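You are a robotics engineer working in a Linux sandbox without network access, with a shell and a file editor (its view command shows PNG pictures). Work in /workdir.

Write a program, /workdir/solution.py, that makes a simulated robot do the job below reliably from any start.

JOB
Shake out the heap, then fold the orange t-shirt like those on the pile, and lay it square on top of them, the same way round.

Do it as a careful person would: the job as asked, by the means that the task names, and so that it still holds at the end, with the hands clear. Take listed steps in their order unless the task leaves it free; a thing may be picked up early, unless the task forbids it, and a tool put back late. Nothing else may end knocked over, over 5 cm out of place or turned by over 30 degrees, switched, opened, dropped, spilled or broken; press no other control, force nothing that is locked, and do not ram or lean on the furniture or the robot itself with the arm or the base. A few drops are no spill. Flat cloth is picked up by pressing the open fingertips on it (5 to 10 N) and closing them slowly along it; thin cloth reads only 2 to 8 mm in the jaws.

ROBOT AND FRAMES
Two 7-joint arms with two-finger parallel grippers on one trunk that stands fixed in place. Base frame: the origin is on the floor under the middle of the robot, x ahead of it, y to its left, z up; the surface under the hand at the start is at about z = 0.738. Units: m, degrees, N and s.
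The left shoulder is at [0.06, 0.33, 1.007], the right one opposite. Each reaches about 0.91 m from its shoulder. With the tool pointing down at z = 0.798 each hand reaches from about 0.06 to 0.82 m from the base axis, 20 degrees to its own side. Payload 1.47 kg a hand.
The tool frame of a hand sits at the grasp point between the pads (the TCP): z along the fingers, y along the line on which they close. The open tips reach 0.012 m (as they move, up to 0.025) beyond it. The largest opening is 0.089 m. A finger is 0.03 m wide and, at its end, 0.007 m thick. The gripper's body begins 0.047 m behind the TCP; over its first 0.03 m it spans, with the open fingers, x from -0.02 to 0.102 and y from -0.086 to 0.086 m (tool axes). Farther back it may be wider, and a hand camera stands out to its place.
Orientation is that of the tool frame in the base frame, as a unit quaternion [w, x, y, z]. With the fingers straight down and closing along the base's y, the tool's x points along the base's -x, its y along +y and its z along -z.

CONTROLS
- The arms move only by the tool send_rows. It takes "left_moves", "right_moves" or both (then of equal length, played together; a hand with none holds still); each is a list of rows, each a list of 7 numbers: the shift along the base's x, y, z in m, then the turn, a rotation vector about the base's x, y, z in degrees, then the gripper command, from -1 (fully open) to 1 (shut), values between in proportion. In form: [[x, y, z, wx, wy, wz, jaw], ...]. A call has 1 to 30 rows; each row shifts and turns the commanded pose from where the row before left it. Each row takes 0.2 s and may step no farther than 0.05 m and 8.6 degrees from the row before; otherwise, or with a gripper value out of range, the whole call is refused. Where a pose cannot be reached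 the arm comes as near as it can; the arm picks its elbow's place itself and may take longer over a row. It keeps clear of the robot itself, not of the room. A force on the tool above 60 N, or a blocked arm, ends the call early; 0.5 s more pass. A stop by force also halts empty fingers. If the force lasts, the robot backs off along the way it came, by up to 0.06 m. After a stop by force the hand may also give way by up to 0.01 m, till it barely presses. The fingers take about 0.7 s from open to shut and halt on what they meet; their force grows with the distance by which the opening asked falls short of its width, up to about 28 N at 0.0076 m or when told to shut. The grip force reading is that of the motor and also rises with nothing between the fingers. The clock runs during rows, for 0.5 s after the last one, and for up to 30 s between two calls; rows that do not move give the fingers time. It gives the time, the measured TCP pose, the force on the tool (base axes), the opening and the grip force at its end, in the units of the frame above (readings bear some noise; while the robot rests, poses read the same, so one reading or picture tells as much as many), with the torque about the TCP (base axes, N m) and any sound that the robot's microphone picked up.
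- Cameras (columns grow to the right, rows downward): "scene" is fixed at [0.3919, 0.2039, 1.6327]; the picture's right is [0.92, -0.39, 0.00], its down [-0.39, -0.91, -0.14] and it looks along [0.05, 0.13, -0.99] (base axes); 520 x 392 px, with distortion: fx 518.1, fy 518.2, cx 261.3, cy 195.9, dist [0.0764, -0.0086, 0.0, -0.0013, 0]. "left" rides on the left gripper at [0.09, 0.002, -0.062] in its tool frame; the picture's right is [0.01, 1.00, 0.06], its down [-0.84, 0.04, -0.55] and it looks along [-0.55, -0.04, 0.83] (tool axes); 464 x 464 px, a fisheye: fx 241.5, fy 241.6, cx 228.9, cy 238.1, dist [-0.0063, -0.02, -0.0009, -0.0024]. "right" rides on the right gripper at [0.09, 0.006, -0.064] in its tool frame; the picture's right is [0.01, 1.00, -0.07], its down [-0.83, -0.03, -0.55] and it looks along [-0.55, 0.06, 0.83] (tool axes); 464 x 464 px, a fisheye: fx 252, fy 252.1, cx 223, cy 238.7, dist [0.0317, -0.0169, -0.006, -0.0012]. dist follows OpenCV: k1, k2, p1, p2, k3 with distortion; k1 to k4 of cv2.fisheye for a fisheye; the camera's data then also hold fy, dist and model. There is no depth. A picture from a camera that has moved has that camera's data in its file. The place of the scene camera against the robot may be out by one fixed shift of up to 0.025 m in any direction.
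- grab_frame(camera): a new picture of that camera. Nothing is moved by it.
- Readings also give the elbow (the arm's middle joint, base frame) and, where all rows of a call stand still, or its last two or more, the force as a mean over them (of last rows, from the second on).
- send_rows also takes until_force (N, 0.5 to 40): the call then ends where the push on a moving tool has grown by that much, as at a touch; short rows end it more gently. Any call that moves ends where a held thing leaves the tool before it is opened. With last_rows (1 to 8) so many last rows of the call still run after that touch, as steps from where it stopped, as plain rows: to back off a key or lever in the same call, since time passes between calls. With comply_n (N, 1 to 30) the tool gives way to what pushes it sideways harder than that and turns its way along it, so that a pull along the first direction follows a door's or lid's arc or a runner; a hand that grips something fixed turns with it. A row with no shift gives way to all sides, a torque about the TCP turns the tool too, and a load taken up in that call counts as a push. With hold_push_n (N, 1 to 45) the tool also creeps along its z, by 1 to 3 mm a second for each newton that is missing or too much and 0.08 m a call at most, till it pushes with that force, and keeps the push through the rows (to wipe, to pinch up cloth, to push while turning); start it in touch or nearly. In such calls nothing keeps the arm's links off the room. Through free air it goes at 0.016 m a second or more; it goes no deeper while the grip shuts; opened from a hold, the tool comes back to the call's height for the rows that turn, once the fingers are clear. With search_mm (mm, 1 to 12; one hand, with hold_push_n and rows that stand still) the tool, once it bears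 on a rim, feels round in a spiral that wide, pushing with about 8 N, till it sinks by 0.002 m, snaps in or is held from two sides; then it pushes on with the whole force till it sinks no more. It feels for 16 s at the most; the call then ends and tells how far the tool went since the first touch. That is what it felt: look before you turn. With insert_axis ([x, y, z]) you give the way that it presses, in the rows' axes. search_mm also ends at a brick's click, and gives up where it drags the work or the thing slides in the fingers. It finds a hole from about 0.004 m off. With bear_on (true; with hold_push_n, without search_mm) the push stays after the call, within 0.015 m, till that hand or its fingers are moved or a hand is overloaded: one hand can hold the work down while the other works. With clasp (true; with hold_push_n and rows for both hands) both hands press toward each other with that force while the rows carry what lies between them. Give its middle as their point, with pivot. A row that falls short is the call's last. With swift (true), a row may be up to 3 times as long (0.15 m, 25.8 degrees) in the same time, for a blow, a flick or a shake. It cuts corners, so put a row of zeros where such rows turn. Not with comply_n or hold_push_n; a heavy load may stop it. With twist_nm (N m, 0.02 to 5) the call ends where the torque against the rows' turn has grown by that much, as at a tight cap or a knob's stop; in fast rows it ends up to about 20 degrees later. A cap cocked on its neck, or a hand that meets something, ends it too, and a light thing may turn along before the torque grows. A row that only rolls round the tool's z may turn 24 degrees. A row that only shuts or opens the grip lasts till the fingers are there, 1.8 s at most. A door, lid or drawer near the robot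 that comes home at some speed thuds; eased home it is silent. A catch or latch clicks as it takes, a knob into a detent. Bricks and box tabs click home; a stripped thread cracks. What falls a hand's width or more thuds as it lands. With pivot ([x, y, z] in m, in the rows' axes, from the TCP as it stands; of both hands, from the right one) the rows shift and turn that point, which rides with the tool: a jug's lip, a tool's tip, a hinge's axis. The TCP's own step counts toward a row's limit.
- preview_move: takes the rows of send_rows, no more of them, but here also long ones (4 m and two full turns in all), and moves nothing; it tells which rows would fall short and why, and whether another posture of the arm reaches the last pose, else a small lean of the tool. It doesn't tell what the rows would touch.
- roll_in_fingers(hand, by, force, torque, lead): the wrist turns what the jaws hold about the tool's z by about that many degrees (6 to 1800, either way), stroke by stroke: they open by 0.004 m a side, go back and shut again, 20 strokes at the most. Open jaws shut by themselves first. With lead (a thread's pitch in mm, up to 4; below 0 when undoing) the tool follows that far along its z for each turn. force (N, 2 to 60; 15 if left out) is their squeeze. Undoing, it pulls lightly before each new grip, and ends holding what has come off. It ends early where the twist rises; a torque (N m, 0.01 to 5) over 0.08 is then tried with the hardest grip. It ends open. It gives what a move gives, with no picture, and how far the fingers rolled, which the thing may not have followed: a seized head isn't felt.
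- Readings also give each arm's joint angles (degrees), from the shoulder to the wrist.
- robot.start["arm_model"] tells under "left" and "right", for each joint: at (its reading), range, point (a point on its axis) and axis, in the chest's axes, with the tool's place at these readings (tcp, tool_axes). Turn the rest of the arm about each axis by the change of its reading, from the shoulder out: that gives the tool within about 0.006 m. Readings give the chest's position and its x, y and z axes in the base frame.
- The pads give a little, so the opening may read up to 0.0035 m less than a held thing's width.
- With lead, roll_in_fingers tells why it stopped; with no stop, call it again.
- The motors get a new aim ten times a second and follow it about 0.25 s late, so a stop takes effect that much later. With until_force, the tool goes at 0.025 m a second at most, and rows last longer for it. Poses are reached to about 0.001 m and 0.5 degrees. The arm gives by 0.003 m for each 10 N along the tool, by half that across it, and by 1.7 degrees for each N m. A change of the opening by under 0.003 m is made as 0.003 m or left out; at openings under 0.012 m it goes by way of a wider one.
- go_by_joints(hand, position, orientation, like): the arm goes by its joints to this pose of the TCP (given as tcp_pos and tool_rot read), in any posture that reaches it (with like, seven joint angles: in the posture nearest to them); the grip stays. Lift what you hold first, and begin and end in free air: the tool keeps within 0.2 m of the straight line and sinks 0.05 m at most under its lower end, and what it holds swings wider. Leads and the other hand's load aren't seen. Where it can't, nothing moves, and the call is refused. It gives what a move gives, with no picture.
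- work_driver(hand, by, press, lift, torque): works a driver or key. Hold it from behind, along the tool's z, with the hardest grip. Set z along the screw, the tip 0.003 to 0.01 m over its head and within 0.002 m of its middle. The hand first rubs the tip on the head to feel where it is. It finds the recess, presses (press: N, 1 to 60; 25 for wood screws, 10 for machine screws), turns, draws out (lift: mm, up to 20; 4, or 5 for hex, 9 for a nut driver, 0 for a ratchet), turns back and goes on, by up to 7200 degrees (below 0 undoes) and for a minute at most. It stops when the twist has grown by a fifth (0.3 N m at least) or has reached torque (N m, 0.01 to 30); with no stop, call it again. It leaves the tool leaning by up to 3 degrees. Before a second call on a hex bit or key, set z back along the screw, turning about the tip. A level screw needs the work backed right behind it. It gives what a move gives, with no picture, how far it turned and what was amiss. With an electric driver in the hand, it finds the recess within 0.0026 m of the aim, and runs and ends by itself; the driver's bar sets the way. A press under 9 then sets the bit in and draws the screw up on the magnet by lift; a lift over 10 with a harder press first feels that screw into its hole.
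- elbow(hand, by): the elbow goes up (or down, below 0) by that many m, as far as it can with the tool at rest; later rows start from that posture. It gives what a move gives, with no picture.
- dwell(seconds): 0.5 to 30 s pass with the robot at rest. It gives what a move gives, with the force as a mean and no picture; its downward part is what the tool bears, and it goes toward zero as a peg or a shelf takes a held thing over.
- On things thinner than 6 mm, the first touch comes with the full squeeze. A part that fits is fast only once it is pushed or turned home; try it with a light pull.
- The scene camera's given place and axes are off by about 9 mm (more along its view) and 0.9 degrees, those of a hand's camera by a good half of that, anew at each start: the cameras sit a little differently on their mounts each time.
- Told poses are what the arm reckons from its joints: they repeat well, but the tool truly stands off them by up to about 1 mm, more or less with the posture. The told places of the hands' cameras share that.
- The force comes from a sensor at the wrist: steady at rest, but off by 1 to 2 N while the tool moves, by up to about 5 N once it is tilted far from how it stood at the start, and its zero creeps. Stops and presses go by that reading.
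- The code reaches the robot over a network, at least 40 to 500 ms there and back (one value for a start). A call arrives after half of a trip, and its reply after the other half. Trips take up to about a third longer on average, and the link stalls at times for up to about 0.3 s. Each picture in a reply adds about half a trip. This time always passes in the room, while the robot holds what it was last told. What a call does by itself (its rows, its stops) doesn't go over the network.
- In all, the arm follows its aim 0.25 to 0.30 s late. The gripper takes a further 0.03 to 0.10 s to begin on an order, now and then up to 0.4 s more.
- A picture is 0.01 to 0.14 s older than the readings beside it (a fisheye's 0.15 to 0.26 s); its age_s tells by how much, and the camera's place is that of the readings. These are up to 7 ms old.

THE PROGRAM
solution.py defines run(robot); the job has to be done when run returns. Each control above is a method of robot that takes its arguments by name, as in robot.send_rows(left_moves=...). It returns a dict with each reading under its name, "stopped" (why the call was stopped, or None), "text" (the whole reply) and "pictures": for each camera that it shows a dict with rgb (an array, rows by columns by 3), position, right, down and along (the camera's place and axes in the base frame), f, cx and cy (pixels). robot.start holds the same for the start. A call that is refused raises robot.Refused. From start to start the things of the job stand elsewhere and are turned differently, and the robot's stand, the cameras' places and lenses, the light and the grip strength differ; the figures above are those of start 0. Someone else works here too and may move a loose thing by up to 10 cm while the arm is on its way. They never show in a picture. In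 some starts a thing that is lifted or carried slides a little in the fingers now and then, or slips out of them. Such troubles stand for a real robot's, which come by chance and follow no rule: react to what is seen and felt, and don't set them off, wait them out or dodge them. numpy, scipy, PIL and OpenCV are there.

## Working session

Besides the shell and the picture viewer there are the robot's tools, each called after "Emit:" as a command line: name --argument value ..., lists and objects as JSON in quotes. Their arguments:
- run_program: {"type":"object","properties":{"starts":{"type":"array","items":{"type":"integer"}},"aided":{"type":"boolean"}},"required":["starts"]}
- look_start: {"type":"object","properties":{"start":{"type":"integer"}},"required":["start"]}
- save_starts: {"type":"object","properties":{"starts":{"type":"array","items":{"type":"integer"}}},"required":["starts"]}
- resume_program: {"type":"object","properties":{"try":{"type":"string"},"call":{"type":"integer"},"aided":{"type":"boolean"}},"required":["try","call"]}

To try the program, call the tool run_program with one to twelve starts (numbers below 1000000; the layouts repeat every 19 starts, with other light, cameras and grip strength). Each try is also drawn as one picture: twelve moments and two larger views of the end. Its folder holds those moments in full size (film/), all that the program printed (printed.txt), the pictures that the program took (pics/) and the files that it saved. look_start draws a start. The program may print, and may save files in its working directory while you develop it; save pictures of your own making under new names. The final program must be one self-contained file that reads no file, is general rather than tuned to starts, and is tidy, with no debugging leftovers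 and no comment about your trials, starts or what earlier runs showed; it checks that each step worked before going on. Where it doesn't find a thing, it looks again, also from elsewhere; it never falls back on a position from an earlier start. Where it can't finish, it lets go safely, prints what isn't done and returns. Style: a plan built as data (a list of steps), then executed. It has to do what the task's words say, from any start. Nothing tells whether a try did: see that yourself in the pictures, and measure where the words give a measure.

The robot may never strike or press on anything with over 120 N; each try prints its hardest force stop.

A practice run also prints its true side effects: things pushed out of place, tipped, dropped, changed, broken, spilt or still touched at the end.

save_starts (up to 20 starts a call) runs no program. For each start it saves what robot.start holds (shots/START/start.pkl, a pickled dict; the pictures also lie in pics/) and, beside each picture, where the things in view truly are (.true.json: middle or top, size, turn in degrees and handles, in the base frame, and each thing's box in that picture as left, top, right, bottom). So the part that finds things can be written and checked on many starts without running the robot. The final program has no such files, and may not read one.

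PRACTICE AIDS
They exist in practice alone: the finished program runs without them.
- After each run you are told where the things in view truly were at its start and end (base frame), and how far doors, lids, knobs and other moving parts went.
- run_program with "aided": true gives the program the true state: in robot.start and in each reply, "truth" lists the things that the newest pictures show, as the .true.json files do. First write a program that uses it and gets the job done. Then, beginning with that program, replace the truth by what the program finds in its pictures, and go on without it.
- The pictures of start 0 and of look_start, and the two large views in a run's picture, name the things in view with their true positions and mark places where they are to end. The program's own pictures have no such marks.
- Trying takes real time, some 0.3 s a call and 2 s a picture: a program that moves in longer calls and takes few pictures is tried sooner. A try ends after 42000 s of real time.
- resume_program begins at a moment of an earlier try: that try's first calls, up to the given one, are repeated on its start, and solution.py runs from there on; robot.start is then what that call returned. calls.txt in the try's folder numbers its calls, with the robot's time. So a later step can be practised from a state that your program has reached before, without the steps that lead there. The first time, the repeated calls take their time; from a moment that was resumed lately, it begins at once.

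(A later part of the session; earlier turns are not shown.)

View /tmp/m.png

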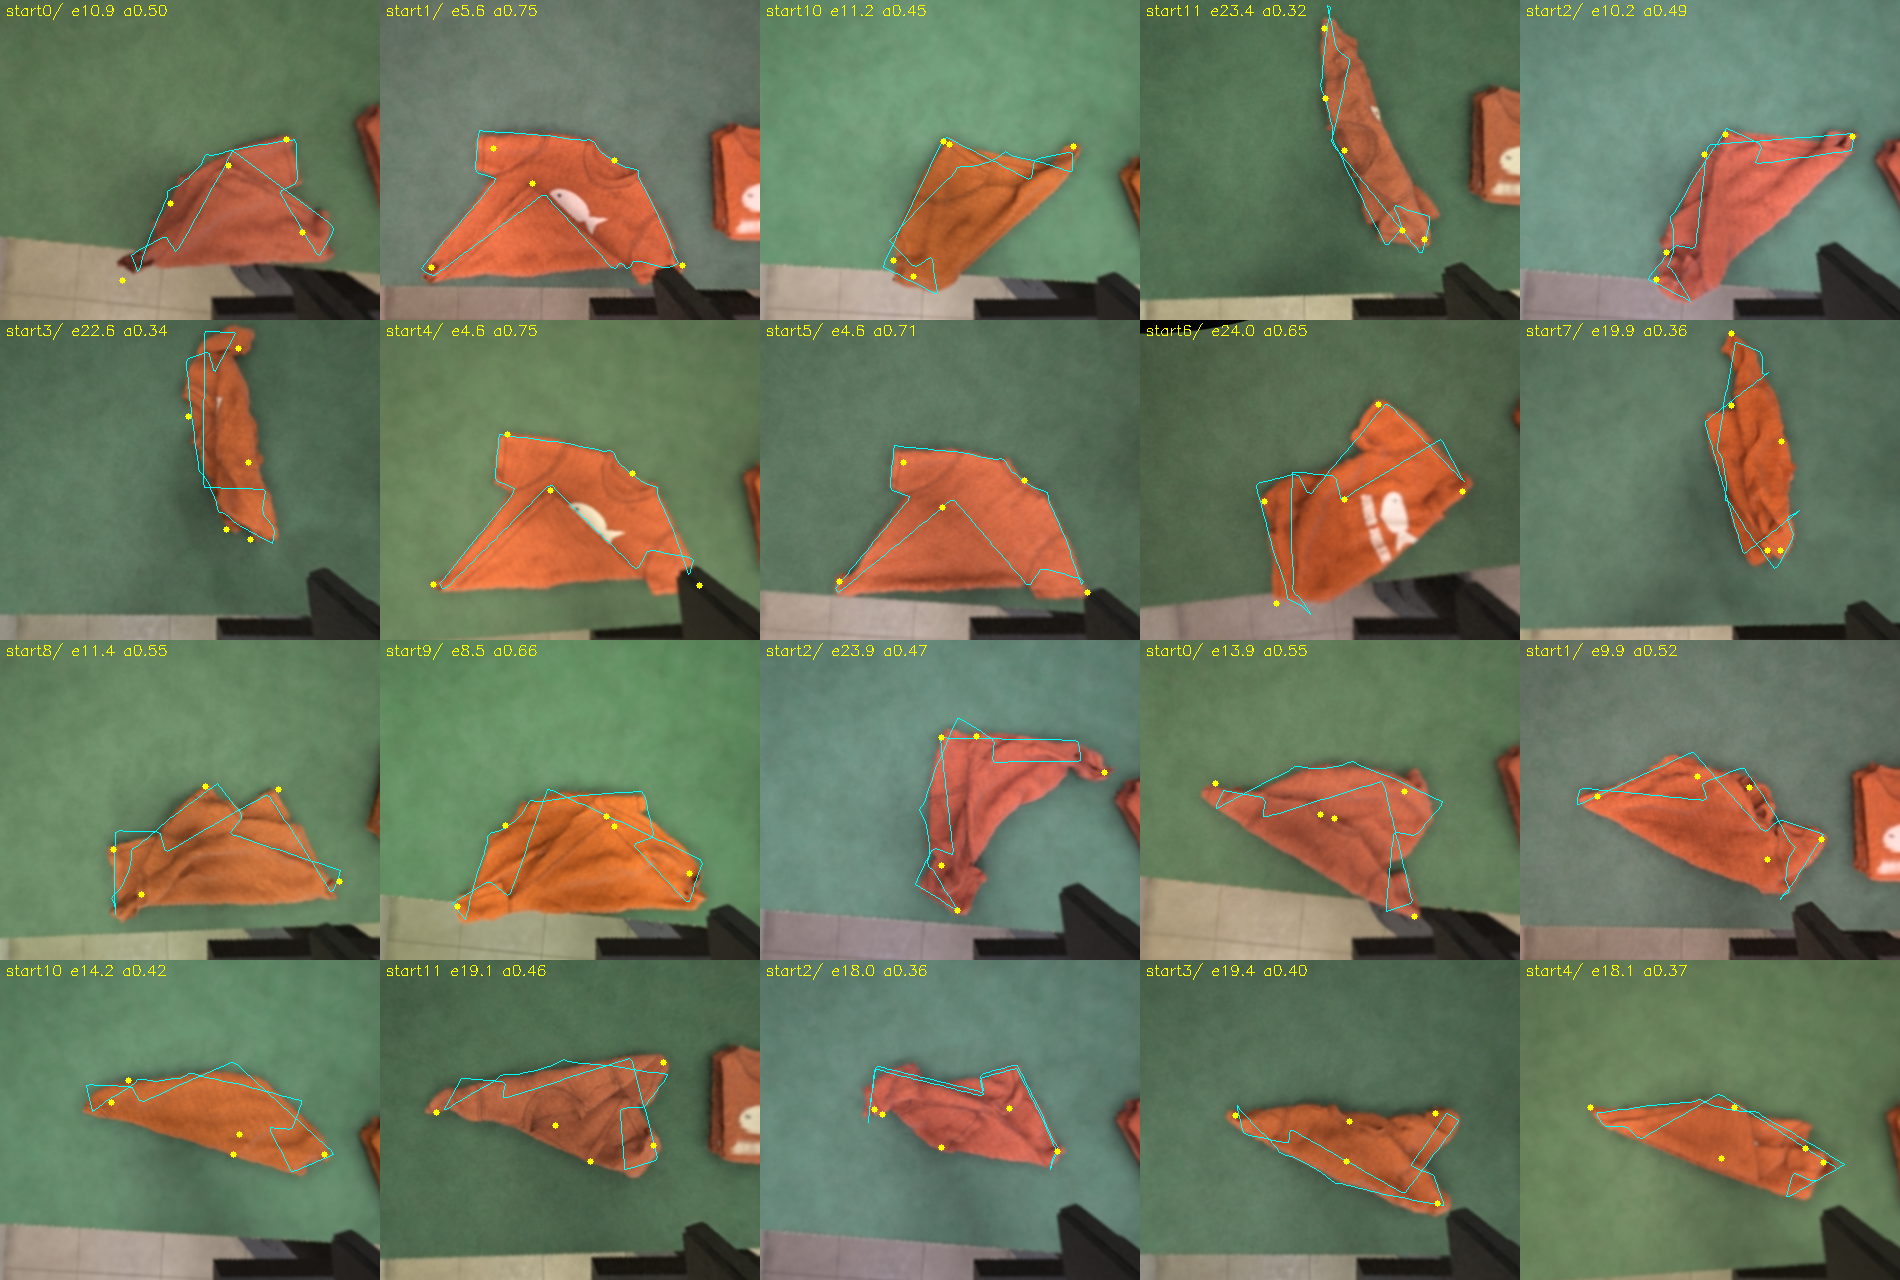

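```bash
cd /workdir; ls; ls dev dev/parts runs; cat dev/parts/a_geom.py
```

```text
dev
pics
runs
shots
solution.py
start0
dev:
__pycache__
base.py
cam.py
chain.py
mock.py
mont.py
parts
t_fit.py
tops.py
vis.py

dev/parts:
a_geom.py
b_see.py

runs:
002_start0
003_start0
003_start1
003_start2
004_start0
004_start1
004_start10
004_start11
004_start2
004_start3
004_start4
004_start5
004_start6
004_start7
004_start8
004_start9
"""Shake out a crumpled t-shirt, fold it like those on the pile and lay it on top of them."""
import cv2
import numpy as np
from scipy import ndimage as ndi
from scipy.optimize import least_squares
from scipy.spatial.transform import Rotation

HANDS = ("left", "right")
SHOULDER = {"left": np.array([0.06, 0.33, 1.007]), "right": np.array([0.06, -0.33, 1.007])}
WRIST_BACK, WRIST_SIDE = 0.247, 0.076   # from the TCP to the wrist, along and across the tool
EASY_REACH, FULL_REACH = 0.612, 0.638   # from the shoulder to the wrist
OPEN = 0.089
TIP = 0.0245                            # nearly shut fingertips, beyond the TCP
FINGER = 0.015                          # half a finger's width


class Trouble(Exception):
    """A step did not give what it should."""


# ---------------------------------------------------------------- geometry

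def norm(v):
    return np.linalg.norm(v, axis=-1)


def unit(v):
    v = np.asarray(v, float)
    return v / (norm(v)[..., None] + 1e-12)


def heading(v):
    v = np.asarray(v)
    return np.degrees(np.arctan2(v[..., 1], v[..., 0]))


def toward(degrees):
    return np.stack([np.cos(np.radians(degrees)), np.sin(np.radians(degrees))], -1)


def wrap(degrees, period=360):
    return (degrees + period / 2) % period - period / 2


def turned(points, degrees):
    c, s = toward(degrees)
    return np.asarray(points) @ np.array([[c, s], [-s, c]])


def at(xy, z):
    return np.array([xy[0], xy[1], z], float)


def azimuth(hand, point):
    return float(heading(np.asarray(point)[:2] - SHOULDER[hand][:2]))


def finger_axis(tilt):
    """Where the fingers point when they lean from straight down by the vector tilt (degrees)."""
    lean = np.radians(norm(tilt))[..., None]
    return np.concatenate([unit(tilt) * np.sin(lean), -np.cos(lean)], -1)


def tool_turn(yaw, tilt):
    """The tool's orientation with its camera side toward yaw and its fingers leaning by tilt."""
    c, s = toward(yaw)
    upright = Rotation.from_matrix([[c, s, 0], [s, -c, 0], [0, 0, -1]])
    return Rotation.from_rotvec(np.radians([tilt[1], -tilt[0], 0])) * upright


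def wrist_distance(hand, point, tilt):
    axis = finger_axis(np.asarray(tilt, float))
    flange = point - WRIST_BACK * axis - SHOULDER[hand]
    return norm(flange - WRIST_SIDE * unit(flange - axis * (flange * axis).sum(-1, keepdims=True)))


def tool_pose(hand, stance):
    """Pose for a stance (x, y, z, yaw, tilt x, tilt y), leaning outward as far as the reach needs."""
    point, outward = np.array(stance[:3]), azimuth(hand, stance)
    leans = np.arange(0, 80, 0.5)
    tilts = stance[4:] + leans[:, None] * toward(outward)
    reach = wrist_distance(hand, point, tilts)
    best = np.argmin(np.maximum(reach - EASY_REACH, 0) ** 2 + 4e-5 * leans)
    point[:2] -= max(reach[best] - FULL_REACH, 0) * toward(outward)
    return point, tool_turn(outward + np.clip(stance[3] - outward, -160, 160), tilts[best])


def way(to=None, by=None, yaw=None, tilt=None, gap=None, rows=1):
    """A waypoint of one hand; whatever is left out stays as it is."""
    return dict(to=to, by=by, yaw=yaw, tilt=tilt, gap=gap, rows=rows)


# ---------------------------------------------------------------- arms

class Arms:
    """Turns waypoints into rows and keeps track of what each hand was told."""

    def __init__(self, robot):
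        self.robot = robot
        self.reading = robot.start
        self.gap = {hand: OPEN for hand in HANDS}
        self.told, self.stance = {}, {}
        for hand in HANDS:
            self.adopt(hand)

    def place(self, hand):
        return np.array(self.reading[hand + "_tcp_pos"])

    def turn(self, hand):
        return Rotation.from_quat(np.roll(self.reading[hand + "_tool_rot"], -1))

    def width(self, hand):
        return self.reading[hand + "_grip_width"]

    def adopt(self, hand):
        """Take the measured pose as the commanded one."""
        point, turn = self.place(hand), self.turn(hand)
        side, _, axis = turn.as_matrix().T
        tilt = unit(axis[:2]) * np.degrees(np.arccos(np.clip(-axis[2], -1, 1)))
        yaw = heading(Rotation.from_rotvec(np.radians([-tilt[1], tilt[0], 0])).apply(side))
        outward = azimuth(hand, point)
        self.told[hand] = point, turn
        self.stance[hand] = np.r_[point, outward + wrap(yaw - outward), tilt]

    def aim(self, hand, point):
        stance = self.stance[hand].copy()
        for key, part in (("to", slice(0, 3)), ("yaw", 3), ("tilt", slice(4, 6))):
            if point[key] is not None:
                stance[part] = point[key]
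        if point["by"] is not None:
            stance[:3] += point["by"]
        return stance

    def rows_to(self, hand, goal, count):
        start = self.stance[hand]
        poses = [self.told[hand]] + [tool_pose(hand, start + (goal - start) * (i + 1) / count) for i in range(count)]
        jaw = np.clip(1 - 2 * self.gap[hand] / OPEN, -1, 1)
        return np.array([[*(b[0] - a[0]), *np.degrees((b[1] * a[1].inv()).as_rotvec()), jaw]
                         for a, b in zip(poses, poses[1:])])

    def go(self, ways, **options):
        """Lead the hands through their waypoints together; tells why the move was stopped, if it was."""
        longest, widest = (0.147, 25.0) if options.get("swift") else (0.049, 8.4)
        rows = {hand: [] for hand in ways}
        for points in zip(*ways.values()):
            goals = {hand: self.aim(hand, point) for hand, point in zip(ways, points)}
            self.gap.update({hand: point["gap"] for hand, point in zip(ways, points) if point["gap"] is not None})
            count = max(point["rows"] for point in points)
            while True:
                legs = {hand: self.rows_to(hand, goal, count) for hand, goal in goals.items()}
                excess = max(max(norm(leg[:, :3]).max() / longest, norm(leg[:, 3:6]).max() / widest)
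                             for leg in legs.values())
                if excess <= 1 or count > 120:
                    break
                count = max(count + 1, int(0.9 * count * excess))
            for hand, goal in goals.items():
                rows[hand] += legs[hand].tolist()
                self.stance[hand], self.told[hand] = goal, tool_pose(hand, goal)
        for first in range(0, max(map(len, rows.values())), 30):
            moves = {hand + "_moves": rows[hand][first:first + 30] for hand in ways}
            self.reading = self.robot.send_rows(**moves, **options)
            stopped = self.reading["stopped"]
            if stopped:
                break
        for hand in ways:
            if stopped or "out of reach" in self.reading["text"] or "hold_push_n" in options:
                self.adopt(hand)
            elif not options.get("swift"):
                self.told[hand] = self.place(hand), self.turn(hand)
        return stopped

    def straighten(self, hand, point):
        """Go to a waypoint by the joints, with the elbow up and the wrist in the middle of its range."""
        stance = self.aim(hand, point)
        place, turn = tool_pose(hand, stance)
        sign, outward = (1 if hand == "right" else -1), azimuth(hand, place)
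        self.reading = self.robot.go_by_joints(
            hand=hand, position=place.tolist(), orientation=np.roll(turn.as_quat(), 1).tolist(),
            like=[sign * outward, 0, 0, 90, 0, 70, sign * (outward - float(stance[3]))])
        self.adopt(hand)
```

```bash
cd /workdir; cat dev/parts/b_see.py; cat solution.py
```

```text
# ---------------------------------------------------------------- pictures as maps of the table

CELL = 0.002
MAP_X, MAP_Y = 1.1, 1.3                 # the map's far left corner
GRID = np.stack(np.meshgrid(MAP_X - CELL * np.arange(520), MAP_Y - CELL * np.arange(820), indexing="ij"), -1)


def cells(points):
    """Column and row in the map of places on the table."""
    points = np.asarray(points, float)
    return np.stack([MAP_Y - points[..., 1], MAP_X - points[..., 0]], -1) / CELL


def places(columns_rows):
    return np.array([MAP_X, MAP_Y]) - CELL * np.asarray(columns_rows, float)[..., ::-1]


def sample(field, points):
    return ndi.map_coordinates(field, np.moveaxis(cells(np.atleast_2d(points))[..., ::-1], -1, 0), order=1, mode="nearest")


def filled(polygon):
    mask = np.zeros(GRID.shape[:2], np.uint8)
    return cv2.fillPoly(mask, [np.round(16 * cells(polygon)).astype(np.int32)], 1, shift=4) > 0


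def distance_field(mask):
    """Distance to a mask's edge, below zero inside it."""
    inside, outside = (cv2.distanceTransform(m.astype(np.uint8), cv2.DIST_L2, cv2.DIST_MASK_PRECISE) for m in (mask, ~mask))
    return np.where(mask, 0.5 - inside, outside - 0.5) * CELL


def outline(mask):
    contours = cv2.findContours(mask.astype(np.uint8), cv2.RETR_EXTERNAL, cv2.CHAIN_APPROX_NONE)[0]
    return places(max(contours, key=len)[:, 0])


def middle(mask):
    return GRID[mask].mean(0)


def area(mask):
    return np.count_nonzero(mask) * CELL ** 2


def patches(mask, least):
    """The connected parts of a mask with at least that area, the largest first."""
    _, labels, stats, _ = cv2.connectedComponentsWithStats(mask.astype(np.uint8), connectivity=4)
    sizes = stats[1:, cv2.CC_STAT_AREA] * CELL ** 2
    return [labels == i + 1 for i in np.argsort(-sizes) if sizes[i] >= least]


def morphed(mask, operation, radius):
    disc = cv2.getStructuringElement(cv2.MORPH_ELLIPSE, (2 * round(radius / CELL) + 1,) * 2)
    return cv2.morphologyEx(mask.astype(np.uint8), operation, disc) > 0


class Shot:
    """A hand camera's picture, with the camera's place corrected for how it sits on its bracket."""

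    def __init__(self, picture, tool_place, tool_rotation, mount):
        self.picture = picture
        self.told_axes = np.array([picture["right"], picture["down"], picture["along"]])
        self.remount(mount)
        tips = tool_place + tool_rotation.apply([[0.022, y, 0.024] for y in (-0.055, 0, 0.055)])
        self.last_row = self.pixels(tips)[0][:, 1].min()

    def remount(self, mount):
        self.place = self.picture["position"] + mount[:3] @ self.told_axes
        self.axes = Rotation.from_rotvec(mount[3:]).as_matrix() @ self.told_axes

    def pixels(self, points):
        """Where points show in the fisheye picture, and their angles from its axis."""
        lens, seen = self.picture, (points - self.place) @ self.axes.T
        angle = np.arctan2(norm(seen[..., :2]), seen[..., 2])
        bent = angle * np.polyval([*lens["dist"][::-1], 1], angle ** 2)
        return unit(seen[..., :2]) * bent[..., None] * [lens["f"], lens["fy"]] + [lens["cx"], lens["cy"]], angle


class Map:
    """A shot laid out on the level plane at height z, sorted into table, cloth and print."""

    def __init__(self, shot, z):
        self.shot, self.z = shot, z
        rgb = shot.picture["rgb"]
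        pixels, angle = shot.pixels(np.dstack([GRID, np.full(GRID.shape[:2], z)]))
        self.seen = (angle < 1.05) & (pixels > 1).all(-1) & (pixels < [rgb.shape[1] - 2, shot.last_row]).all(-1)
        smooth = cv2.GaussianBlur(rgb.astype(np.float32), (0, 0), 0.6)
        self.colour = cv2.remap(smooth, pixels.astype(np.float32), None, cv2.INTER_LINEAR) + 4
        red, green, blue = np.moveaxis(self.colour, -1, 0)
        redness = np.log(red / green)
        central = self.seen & (np.abs(GRID - [0.6, 0.45]) < [0.26, 0.5]).all(-1) & (redness < 0.15) & (green > 25)
        if area(central) < 0.003:
            raise Trouble("the table does not show in the picture")
        ground = np.median(self.colour[central], 0)
        redness -= np.log(ground[0] / ground[1])
        self.bare = morphed(self.seen & (redness < 0.18) & (green < 1.6 * ground[1]), cv2.MORPH_OPEN, 0.006)
        self.orange = morphed(self.seen & (redness > 0.6), cv2.MORPH_OPEN, 0.002)
        dye = np.median(self.colour[self.orange], 0) if self.orange.any() else ground
        self.white = self.seen & (red > 1.6 * ground[0]) & (red > 0.75 * dye[0]) & (blue > 0.5 * (dye[2] + dye[0]))


def corner_grip(mask, tip, inset=0.018):
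    """A place just inside a corner of the cloth, and the heading from there into the cloth."""
    inward = unit(middle(mask & (norm(GRID - tip) < 0.04)) - tip)
    return tip + inset * inward, float(heading(inward))


def nearest(points, point):
    return points[np.argmin(norm(points - point))]


def farthest(points, point):
    return points[np.argmax(norm(points - point))]


def resampled(polygon, step):
    ring = np.vstack([polygon, polygon[:1]])
    run_length = np.r_[0, np.cumsum(norm(np.diff(ring, axis=0)))]
    marks = np.arange(0, run_length[-1], step)
    return np.stack([np.interp(marks, run_length, ring[:, k]) for k in (0, 1)], -1)


def whole(half):
    """A symmetric outline from its right half."""
    half = np.array(half, float)
    return np.vstack([half, half[-2:0:-1] * [-1, 1]])


# ---------------------------------------------------------------- the shirt's cut
# Shirt coordinates: across the shirt to the right, and along it toward the collar, from the back of the neck.

CUT = whole([(0, 0), (0.03, 0.001), (0.056, 0.012), (0.068, 0), (0.138, -0.036), (0.245, -0.102),
             (0.196, -0.176), (0.152, -0.163), (0.152, -0.402), (0, -0.402)])
CUT_EDGE = resampled(CUT, 0.012)
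CUT_ORIGIN = np.array([0.55, 0.7])      # where the cut is drawn in the map
CUT_FIELD = distance_field(filled(CUT + CUT_ORIGIN))
CUT_MIDDLE = middle(CUT_FIELD < 0) - CUT_ORIGIN
CUT_AREA = area(CUT_FIELD < 0)
PRINT = np.array([(u, v) for u in np.arange(-0.07, 0.071, 0.005) for v in np.arange(-0.19, -0.085, 0.005)])
NO_CREASE = 0.4


def cut_distance(points):
    return sample(CUT_FIELD, points + CUT_ORIGIN)


def rings(mask):
    """A mask sampled on rings about its middle."""
    radii = np.arange(0.005, 0.33, 0.01)[:, None, None]
    return sample(mask.astype(np.float32), middle(mask) + radii * toward(np.arange(0, 360, 4))), radii[..., 0]


class Lie:
    """How the shirt lies: its cut, doubled over along at most one crease, a little stretched, turned and shifted."""

    shapes = []

    def __init__(self, values):
        self.values = values
        self.shift, self.angle = values[:2], np.degrees(values[2])
        self.normal, self.offset = toward(np.degrees(values[3])), values[4]
        self.matrix = turned(np.eye(2) + [[values[5], values[7]], [values[7], values[6]]], self.angle)

    def beyond(self, points):
        return (points - CUT_MIDDLE) @ self.normal - self.offset

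    def mirrored(self, points):
        return points - 2 * self.beyond(points)[..., None] * self.normal

    def on_table(self, points):
        points = np.asarray(points, float)
        doubled = points - 2 * np.maximum(self.beyond(points), 0)[..., None] * self.normal
        return (doubled - CUT_MIDDLE) @ self.matrix + self.shift

    def in_shirt(self, points):
        return (points - self.shift) @ np.linalg.inv(self.matrix) + CUT_MIDDLE

    def distance(self, points):
        own = self.in_shirt(points)
        return np.maximum(np.minimum(cut_distance(own), cut_distance(self.mirrored(own))), self.beyond(own))

    def misfit(self, edge, field):
        return np.r_[self.distance(edge), np.maximum(sample(field, self.on_table(CUT_EDGE)), 0), 0.5 * self.values[5:]]

    def lies_single(self, point):
        """Whether no other part of the shirt lies over or under this place of it."""
        return cut_distance(self.mirrored(np.asarray(point)))[0] > 0.025

    @classmethod
    def catalogue(cls):
        if not cls.shapes:
            creases = [(a, d) for a in np.radians(np.arange(0, 360, 10)) for d in np.arange(0, 0.2, 0.025)]
            for crease in creases + [(0, NO_CREASE)]:
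                lie = cls(np.r_[0.55, 0.5, 0, crease, 0, 0, 0])
                mask = filled(CUT - CUT_MIDDLE + lie.shift) | filled(lie.mirrored(CUT) - CUT_MIDDLE + lie.shift)
                side = np.array([(0, -1), (0, 1), (-1, 1), (-1, -1)]) + [crease[1], 0]
                mask &= filled(lie.shift + turned(side, np.degrees(crease[0])))
                shape, radii = rings(mask)
                cls.shapes.append((crease, middle(mask) - lie.shift, np.fft.rfft(shape * radii).conj(), (shape * radii).sum()))
        return cls.shapes

    @classmethod
    def fitted(cls, mask):
        """The lie that explains a mask best; its error is the root mean square misfit of the edge."""
        shape, radii = rings(mask)
        spectrum, centre, guesses = np.fft.rfft(shape), middle(mask), []
        for crease, off_centre, known, size in cls.catalogue():
            overlap = np.fft.irfft((spectrum * known).sum(0))
            angle = 4 * np.argmax(overlap)
            score = overlap.max() / (size + (shape * radii).sum() - overlap.max())
            guesses.append((score, np.r_[centre - turned(off_centre, angle), np.radians(angle), crease, 0, 0, 0]))
        edge, field, fits = resampled(outline(mask), 0.008), distance_field(mask), []
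        for _, guess in sorted(guesses, key=lambda g: -g[0])[:14] + guesses[-1:]:
            found = least_squares(lambda v: cls(v).misfit(edge, field), guess, loss="soft_l1", f_scale=0.008,
                                  x_scale=[1, 1, 5, 5, 1, 5, 5, 5], max_nfev=25)
            lie = cls(found.x)
            lie.error = np.sqrt(np.sum(found.fun ** 2) / len(edge))
            fits.append(lie)
        return min(fits, key=lambda lie: lie.error)


import sys; sys.path.insert(0,'/workdir/dev')
from base import *
import vis

def run(robot):
    b=Bot(robot)
    N=int(os.getcwd().split('start')[-1].split('_')[0])
    log('wall',time.time())
    VIEW=W([0.44,0.58,1.2],15,15,0.089)
    RPARK=W([0.36,0.10,1.05],60,35,0.089)
    b.joints('left',*tool_pose('left',[0.44,0.58,1.2,15,15]),like=[-36,0,0,80,0,70,-36])
    b.joints('right',*tool_pose('right',[0.36,0.1,1.05,60,35]),like=[55,0,0,100,0,50,0])
    pile=np.array(b.pile()['centre'][:2])
    b.go(left=[W([0.42,0.65,0.79],0,0,0.04)])
    b.go('touch',left=[W([0.42,0.65,0.73],lean=0,n=10)],until_force=4)
    zt=b.pose('left')[0][2]; z0=zt-0.0245
    def shirt(cam,tag):
        im,ms,_=vis.cloth(b.pic(cam,tag),z0+0.005); b.show(tag)
        ms=[m for m in ms if np.linalg.norm(vis.centre(m)-pile)>0.1] or ms
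        return max(ms,key=np.sum)
    t=b.shirt(); c=t['centre']
    b.go(left=[W([0.42,0.65,0.92],w=0.06),W(P(c,0.92),lean=0)])
    b.go('grab',left=[W(P(c,t['top_z']-0.018)),W(P(c,t['top_z']-0.022),w=0,n=4)])
    START=np.array([0.42,max(pile[1]+0.16,0.27)]); DIR=dirv(80)
    def hang_lay(L,start,release):
        top=P(start+[0,0.03],min(zt+L+0.1,1.31))
        b.go('lift',left=[W(by=[0,0,0.2]),W(top,0,0),W(top-[0,0,0.1]),W(top),W(top-[0,0,0.1]),W(top-[0,0,0.02])],swift=True)
        b.show('hang')
        t=b.shirt(); L=b.pose('left')[0][2]-min(c[2] for c in t['own_corners']+[t['neck']])
        end=start+DIR*(L-0.02)
        way=[W(P(start,zt+L-0.03),lean=0),W(P(start+DIR*L*0.5,zt+L*0.45)),W(P(end,zt+0.02))]
        if release: way+=[W(by=[0,0,0.002],w=0.06,n=2),W(P(end,zt+0.11))]
        b.go('lay',left=way)
        return end
    def pinch(h,q,d):
        az=heading(q-SH[h]); lean=lean_for(h,P(q,zt))
        yaw=az if lean>3 else az+(heading(d)-az+90)%180-90
        log('pinch',h,q,'lean',lean)
        b.go('over',**{h:[W(P(q,zt+0.12),yaw,lean,0.04),W(P(q,zt+0.045))]},swift=True)
        b.go('near',**{h:[W(P(q,zt+0.014),yaw,lean)]})
        b.go('touch',**{h:[W(P(q,zt-0.01),n=4)]},until_force=5)
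        b.go('pinch',**{h:[W(by=[0.0003,0,0],w=w) for w in (0.03,0.02,0.01,0,0)]},hold_push_n=6)
        b.pic(h,'pinch')
    g=hang_lay(0.3,START+[0.08,0.1],True)
    b.go('view',left=[VIEW],swift=True)
    q,d=vis.tip(shirt('left','top1'),g)
    pinch('left',q,d)
    g=hang_lay(0.5,START,True)
    b.go('view',left=[VIEW],swift=True)
    m=shirt('left','top2')
    q,d=vis.tip(m,g); q2,d2=vis.tip(m,q)
    def spread(qr,dr,ql,dl,span,variant,tag):
        pinch('right',qr,dr); pinch('left',ql,dl)
        yr=max(pile[1]+0.16,0.24)
        line,trail,r_end={0:(90,0,[0.28,yr]),1:(90,0,[0.29,yr]),2:(125,35,[0.52,yr]),3:(10,100,[0.28,yr+0.03])}[variant]
        u=dirv(line); w=dirv(trail); r_end=np.array(r_end)
        def hands(s,z,span):
            pr=P(r_end+w*s,zt+z); pl=pr+P(u*span,0)
            return W(pl,line if line<100 else line-180,0),W(pr,line,30)
        def go(tag,seq,span,**kw):
            hs=[hands(*s,span) for s in seq]
            return b.go(tag,[h[0] for h in hs],[h[1] for h in hs],**kw)
        s0={0:0.15,1:0.0,2:-0.22,3:-0.15}[variant]
        H=0.36
        hl,hr=hands(s0,H,span-0.03)
        gap=unit(b.pose('left')[0]-b.pose('right')[0])*0.03
        b.go('lift2',[W(by=[0,0,0.25]-gap),hl],[W(by=[0,0,0.25]),hr],swift=True)
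        b.go('stretch',left=[W(by=P(u*0.11,0),n=11)],until_force=3.5)
        span=np.linalg.norm(b.pose('left')[0]-b.pose('right')[0])-0.015; log('span',span); b.show('stretched')
        go('shake',[(s0,H+0.1),(s0,H),(s0,H+0.1),(s0,H)],span,swift=True); b.show('shaken')
        b.pic('right','held'); b.pic('scene','held')
        if variant==0: go('lay2',[(0.31,0.32),(0.17,0.15),(0,0.015)],span)
        else:
            go('fling',[(s0+0.14,H),(s0+0.28,H-0.02),(s0+0.28,H-0.15),(s0+0.25,H-0.28),(s0+0.22,0.04)],span,swift=True); b.show('flung')
            go('drag',[(-0.01,0.015)],span)
        b.go('release',[W(by=[0,0,0.002],w=0.05,n=2),W(by=[0,0,0.09])],[W(by=[0,0,0.002],w=0.05,n=2),W(by=[0,-0.03,0.09])])
        b.go('view',[VIEW],[RPARK],swift=True)
        return shirt('left',tag)
    m=spread(q,d,q2,d2,np.linalg.norm(q-q2),N%4,'top3')
    own=np.array(b.shirt()['own_corners'])[:,:2]
    i=int(np.argmin(np.linalg.norm(own-SH['right'],axis=1)))
    j={0:2,1:3,2:3,3:2}[i]
    def at(p):
        near=m&(np.hypot(vis.GX-p[0],vis.GY-p[1])<0.04); d=unit(vis.centre(near)-p); return p+0.02*d,d
    log('second',i,j)
    m=spread(*at(own[i]),*at(own[j]),0.41 if i>1 else 0.29,N%4,'top4')
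    log('wall',time.time())
```

```bash
cd /workdir; cat dev/base.py dev/mock.py dev/mont.py dev/tops.py
```

```text
import time, os, pickle, json
import numpy as np
from scipy.spatial.transform import Rotation as Rot

LOG=open('log.txt','a') if '/runs/' in os.getcwd() else None
def log(*a): print(*a,file=LOG,flush=True)
np.set_printoptions(precision=3,suppress=True,linewidth=200)
def unit(v):
    v=np.asarray(v,float); return v/(np.linalg.norm(v)+1e-12)
def heading(v): return np.degrees(np.arctan2(v[1],v[0]))
def dirv(a): return np.array([np.cos(np.radians(a)),np.sin(np.radians(a))])
def wrap(a): return (a+180)%360-180
def down(yaw, lean=0.0, toward=0.0):
    """tool x at heading yaw; the fingers lean by `lean` so that they point toward heading `toward`"""
    c,s=dirv(yaw)
    R=Rot.from_matrix([[c,s,0],[s,-c,0],[0,0,-1]])
    t=dirv(toward)
    return Rot.from_rotvec(np.radians(lean)*np.array([t[1],-t[0],0]))*R
def frame(z,x):
    z=unit(z); x=unit(np.asarray(x,float)-z*(np.asarray(x,float)@z))
    return Rot.from_matrix(np.stack([x,np.cross(z,x),z],1))
def jaw(w): return float(np.clip(1-2*w/0.089,-1,1))
SH={'left':np.array([0.06,0.33]),'right':np.array([0.06,-0.33])}
def P(xy,z): return np.array([xy[0],xy[1],z],float)

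def W(p=None,yaw=None,lean=None,w=None,n=1,by=None): return dict(p=p,yaw=yaw,lean=lean,w=w,n=n,by=by)
LEANS=np.arange(0,80,0.5)
def wrist_out(h,p):
    s,c=np.sin(np.radians(LEANS)),np.cos(np.radians(LEANS))
    return np.hypot(np.linalg.norm(p[:2]-SH[h])-0.247*s-0.076*c,p[2]+0.247*c-0.076*s-1.007)
def lean_for(h,p):
    over=np.maximum(wrist_out(h,p)-0.612,0)
    return LEANS[np.argmin(over**2+LEANS*4e-5)]
def tool_pose(h,g):
    p=np.array(g[:3]); az=heading(p[:2]-SH[h])
    lean=max(g[4],lean_for(h,p))
    over=np.interp(lean,LEANS,wrist_out(h,p))-0.638
    if over>0: p[:2]-=over*dirv(az)
    return p,down(az+np.clip(g[3]-az,-165,165),lean,az)

class Bot:
    def __init__(s,robot):
        s.robot=robot; s.r=robot.start; s.truth=robot.start.get('truth')
        s.log=[]; s.npic=0
        if 'left_tcp_pos' not in s.r: s.call('dwell',seconds=0.5)
        s.jaw={h:(1.0 if s.r[h+'_finger_force']>10 else jaw(s.r[h+'_grip_width'])) for h in SH}
    def shirt(s):
        for t in s.truth or []:
            if t['name']=='orange t-shirt': return t
    def pile(s):
        return max([t for t in s.truth if t['name'].startswith('folded')],key=lambda t:t['top_z'])
    def pose(s,h):
        q=s.r[h+'_tool_rot']
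        return np.array(s.r[h+'_tcp_pos']), Rot.from_quat([q[1],q[2],q[3],q[0]])
    def call(s,name,tag='',**kw):
        t=time.time()
        r=getattr(s.robot,name)(**kw)
        if r.get('truth'): s.truth=r['truth']
        msg=f"{name} {tag} real {time.time()-t:.0f}"
        if 'left_tcp_pos' in r:
            s.r=r
            msg+=f" t={r['time_s']} stop={(r['stopped'] or '')[:70]}"
            for h in SH:
                if h+'_moves' in kw or kw.get('hand')==h:
                    msg+=f" {h[0]}:{r[h+'_tcp_pos']} F{r[h+'_ft_force']} w{r[h+'_grip_width']} q{[round(a) for a in r[h+'_joint angles']]}"
            ex=[l for l in r['text'].split('\n') if not l.startswith(('left_','right_','time_s','chest','left joints','right joints','stopped in'))]
            if ex: msg+=' '+str(ex)
        log(msg)
        return r
    def show(s,tag=''):
        t=s.shirt()
        if t: log('   TRUTH',tag,'open',t.get('lies_open'),'own',t.get('own_corners'),'neck',t.get('neck'),'top',t['top_z'])
    def pic(s,cam,tag=''):
        r=s.call('grab_frame',tag=cam+' '+tag,camera=cam)
        p=r['pictures'][cam]
        s.npic+=1
        pickle.dump(dict(p,truth=r.get('truth'),tag=tag,cam=cam,read={k:v for k,v in s.r.items() if k not in('pictures','text')}),open(f'p{s.npic:03d}_{cam}_{tag}.pkl','wb'))
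        return p
    def state(s,h):
        p,R=s.pose(h); M=R.as_matrix(); z=M[:,2]
        lean=np.degrees(np.arccos(np.clip(-z[2],-1,1)))
        up=Rot.from_rotvec(np.radians(lean)*unit([-z[1],z[0],0]))
        az=heading(p[:2]-SH[h])
        return np.r_[p,az+wrap(heading(up.apply(M[:,0]))-az),lean]
    def go(s,tag='',left=None,right=None,**kw):
        """ways: lists of W(...)"""
        step,turn=(0.145,25) if kw.get('swift') else (0.048,8.4)
        ways={h:w for h,w in(('left',left),('right',right)) if w}
        cur={h:s.state(h) for h in ways}; last={h:s.pose(h) for h in ways}; rows={h:[] for h in ways}
        for seg in zip(*ways.values()):
            goal={}
            for h,w in zip(ways,seg):
                g=cur[h].copy()
                if w['p'] is not None: g[:3]=w['p']
                if w['by'] is not None: g[:3]+=w['by']
                if w['yaw'] is not None: g[3]=w['yaw']
                if w['lean'] is not None: g[4]=w['lean']
                if w['w'] is not None: s.jaw[h]=jaw(w['w'])
                goal[h]=g
            n=max(w['n'] for w in seg)
            while True:
                new={}; ends={}
                for h in ways:
                    ps=[last[h]]+[tool_pose(h,cur[h]+(goal[h]-cur[h])*(i+1)/n) for i in range(n)]
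                    new[h]=np.array([[*(q[0]-p[0]),*np.degrees((q[1]*p[1].inv()).as_rotvec()),s.jaw[h]] for p,q in zip(ps,ps[1:])]); ends[h]=ps[-1]
                over=max(max(np.linalg.norm(r[:,:3],axis=1).max()/step,np.linalg.norm(r[:,3:6],axis=1).max()/turn) for r in new.values())
                if over<=1: break
                n=max(n+1,int(n*over*0.95))
                if n>200: raise RuntimeError('rows')
            for h in ways: rows[h]+=new[h].tolist()
            cur,last=goal,ends
        for i in range(0,len(next(iter(rows.values()))),30):
            r=s.call('send_rows',tag=tag,**{h+'_moves':rows[h][i:i+30] for h in ways},**kw)
            if r['stopped']: break
        return r
    def joints(s,h,p,R,like=None,tag=''):
        q=R.as_quat()
        kw=dict(hand=h,position=[float(a) for a in p],orientation=[float(q[3]),*map(float,q[:3])])
        if like is not None: kw['like']=[float(a) for a in like]
        return s.call('go_by_joints',tag=tag,**kw)
"""kinematic stand-in: catches crashes, refusals, reach and joint limit trouble"""
import sys,pickle,glob,numpy as np,os,json
sys.path.insert(0,'/workdir/dev')
from scipy.spatial.transform import Rotation as Rot
def rot(a,t):
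    K=np.array([[0,-a[2],a[1]],[a[2],0,-a[0]],[-a[1],a[0],0]]); return np.eye(3)+np.sin(t)*K+(1-np.cos(t))*K@K
class Arm:
    def __init__(s,m):
        s.at=np.radians(m['at']); s.rng=np.radians(m['range']); s.pt=np.array(m['point'])+[0,0,1.007]; s.ax=np.array(m['axis']); s.ax/=np.linalg.norm(s.ax,axis=1)[:,None]
        s.tcp=np.array(m['tcp'])+[0,0,1.007]; s.R=Rot.from_matrix(np.array(m['tool_axes']).T).as_matrix(); s.q=s.at.copy()
    def fk(s,q):
        R=np.eye(3); t=np.zeros(3); pts=[];axs=[]
        for i in range(7):
            pts.append(R@s.pt[i]+t); axs.append(R@s.ax[i])
            Q=rot(s.ax[i],q[i]-s.at[i]); t=t+R@(s.pt[i]-Q@s.pt[i]); R=R@Q
        return R@s.tcp+t,R@s.R,np.array(pts),np.array(axs)
    def ik(s,p,R,it=25):
        q=s.q.copy()
        for _ in range(it):
            pp,RR,pts,axs=s.fk(q)
            e=np.r_[p-pp,0.3*Rot.from_matrix(R@RR.T).as_rotvec()]
            if np.linalg.norm(e)<1e-4: break
            J=np.vstack([np.cross(axs,pp-pts).T,0.3*axs.T])
            dq=J.T@np.linalg.solve(J@J.T+(1e-4+0.3*np.linalg.norm(e))*np.eye(6),e)
            q=np.clip(q+dq*min(1,0.3/np.abs(dq).max()),s.rng[:,0],s.rng[:,1])
        s.q=q; return np.linalg.norm(e)
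class Mock:
    class Refused(Exception): pass
    def __init__(s,n,pics=None,out=sys.stdout):
        s.start=pickle.load(open(f'/workdir/shots/{n}/start.pkl','rb')); s.out=out
        s.truth=s.start['truth']=json.load(open(f'/workdir/shots/{n}/pics/000_scene.true.json'))['things']
        s.z0=min(c[2] for c in s.truth[0]['own_corners'])-0.001
        s.arm={h:Arm(s.start['arm_model'][h]) for h in('left','right')}
        s.cmd={h:s.arm[h].fk(s.arm[h].q)[:2] for h in s.arm}; s.w={h:0.089 for h in s.arm}; s.t=0; s.pics=pics; s.n=0
    def reply(s,stopped=None):
        s.n+=1
        r=dict(stopped=stopped,text='',time_s=round(s.t,1),truth=s.truth,pictures={})
        for h,a in s.arm.items():
            p,R,pts,_=a.fk(a.q); q=Rot.from_matrix(R).as_quat()
            r.update({h+'_tcp_pos':np.round(p,4).tolist(),h+'_tool_rot':[q[3],*q[:3]],h+'_ft_force':[0,0,0],h+'_mean force':[0,0,0],h+'_grip_width':round(max(s.w[h],0.004),4),h+'_finger_force':27 if s.w[h]<0.004 else 0,h+'_joint angles':np.degrees(a.q).tolist(),h+'_elbow':pts[3].tolist()})
        return r
    def send_rows(s,left_moves=None,right_moves=None,swift=False,until_force=None,**kw):
        mv={h:m for h,m in(('left',left_moves),('right',right_moves)) if m is not None}
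        n={len(m) for m in mv.values()}; assert len(n)==1; n=n.pop(); assert 1<=n<=30
        json.dumps(mv); k=3 if swift else 1; s.t+=0.8; worst={}
        for i in range(n):
            s.t+=0.2
            for h,m in mv.items():
                r=np.array(m[i]); assert np.linalg.norm(r[:3])<=0.05*k+1e-9 and np.linalg.norm(r[3:6])<=8.6*k and abs(r[6])<=1,r
                p,R=s.cmd[h]; p=p+r[:3]; R=Rot.from_rotvec(np.radians(r[3:6])).as_matrix()@R
                s.w[h]=(1-r[6])*0.0445
                low=p[2]+0.0245*R[2,2]-0.015*abs(R[2,0]); hit=low<s.z0
                if hit and until_force: p[2]+=s.z0-low
                elif low<s.z0-0.003: print('MOCK: into table',s.n+1,h,p,file=s.out)
                s.cmd[h]=(p,R); e=s.arm[h].ik(p,R)
                if e>max(0.003,worst.get(h,(0,))[0]): worst[h]=(round(e,3),np.round(p,3),np.round(np.degrees(s.arm[h].q)))
                if hit and until_force: return s.reply('force')
            if until_force and i==4 and abs(r[2])<0.001: return s.reply('force')
        if worst: print('MOCK: short',s.n+1,worst,file=s.out)
        return s.reply()
    def go_by_joints(s,hand,position,orientation,like=None):
        R=Rot.from_quat([*orientation[1:],orientation[0]]).as_matrix(); a=s.arm[hand]
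        if like is not None: a.q=np.radians(like)
        s.cmd[hand]=(np.array(position),R); e=a.ik(np.array(position),R,200); s.t+=3
        if e>0.003: raise s.Refused('no')
        return s.reply()
    def dwell(s,seconds): s.t+=seconds+0.8; return s.reply()
    def grab_frame(s,camera):
        s.n+=1
        p=pickle.load(open(s.pics,'rb'))
        return dict(stopped=None,text='taken',pictures={camera:p},truth=p['truth'])
if __name__=='__main__':
    import importlib.util
    for n in sys.argv[2:]:
        os.makedirs(f'/tmp/runs/x_start{n}',exist_ok=True); os.chdir(f'/tmp/runs/x_start{n}')
        spec=importlib.util.spec_from_file_location('sol','/workdir/solution.py'); m=importlib.util.module_from_spec(spec); spec.loader.exec_module(m)
        r=Mock(int(n)%19,sys.argv[1]); m.run(r); print(n,'ok',round(r.t))
import sys,glob,pickle,numpy as np,cv2
sys.path.insert(0,'/workdir/dev')
from cam import *
def tile(ims,n):
    h=max(i.shape[0] for i in ims); w=max(i.shape[1] for i in ims)
    ims=[np.pad(i,((0,h-i.shape[0]),(0,w-i.shape[1]),(0,0))) for i in ims]
    while len(ims)%n: ims.append(ims[0]*0)
    return np.vstack([np.hstack(ims[i:i+n]) for i in range(0,len(ims),n)])
if __name__=='__main__':
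    n=int(sys.argv[1]); ims=[]
    for f in sys.argv[2:]:
        if f.endswith('.pkl'): im=pickle.load(open(f,'rb'))['rgb'][:,:,::-1].copy()
        else: im=cv2.imread(f)
        cv2.putText(im,f.split('runs/')[-1][:-4],(5,15),0,0.45,(0,255,255),1)
        ims.append(im)
    cv2.imwrite('/tmp/m.png',tile(ims,n))
import sys,glob,pickle,numpy as np,cv2
sys.path.insert(0,'/workdir/dev')
import vis
from mont import tile
def shirt(p):
    for t in p.get('truth') or []:
        if t['name']=='orange t-shirt': return t
def draw(f,box=(0.85,0.15,0.95,0.1)):
    p=pickle.load(open(f,'rb')); t=shirt(p)
    z=min(c[2] for c in t['own_corners'] if c[2]>0.73)+0.003 if t else 0.747
    im=vis.top(p,min(z,0.755))[0][:,:,::-1].copy()
    if t:
        for c,n in zip(t['own_corners']+[t['neck']],['h0','h1','s2','s3','n']):
            q=tuple(int(v) for v in vis.cell(c[:2])); cv2.circle(im,q,2,(255,255,0),-1); cv2.putText(im,n,(q[0]+3,q[1]-3),0,0.4,(255,255,0),1)
    a=vis.cell([box[0],box[2]]).astype(int); b=vis.cell([box[1],box[3]]).astype(int)
    im=im[a[1]:b[1],a[0]:b[0]].copy()
    cv2.putText(im,f.split('runs/')[-1][:-4]+(' %.2f'%t['lies_open'] if t and 'lies_open' in t else ''),(5,15),0,0.45,(0,255,255),1)
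    return im
if __name__=='__main__':
    cv2.imwrite('/tmp/m.png',tile([draw(f) for f in sys.argv[2:]],int(sys.argv[1])))
```

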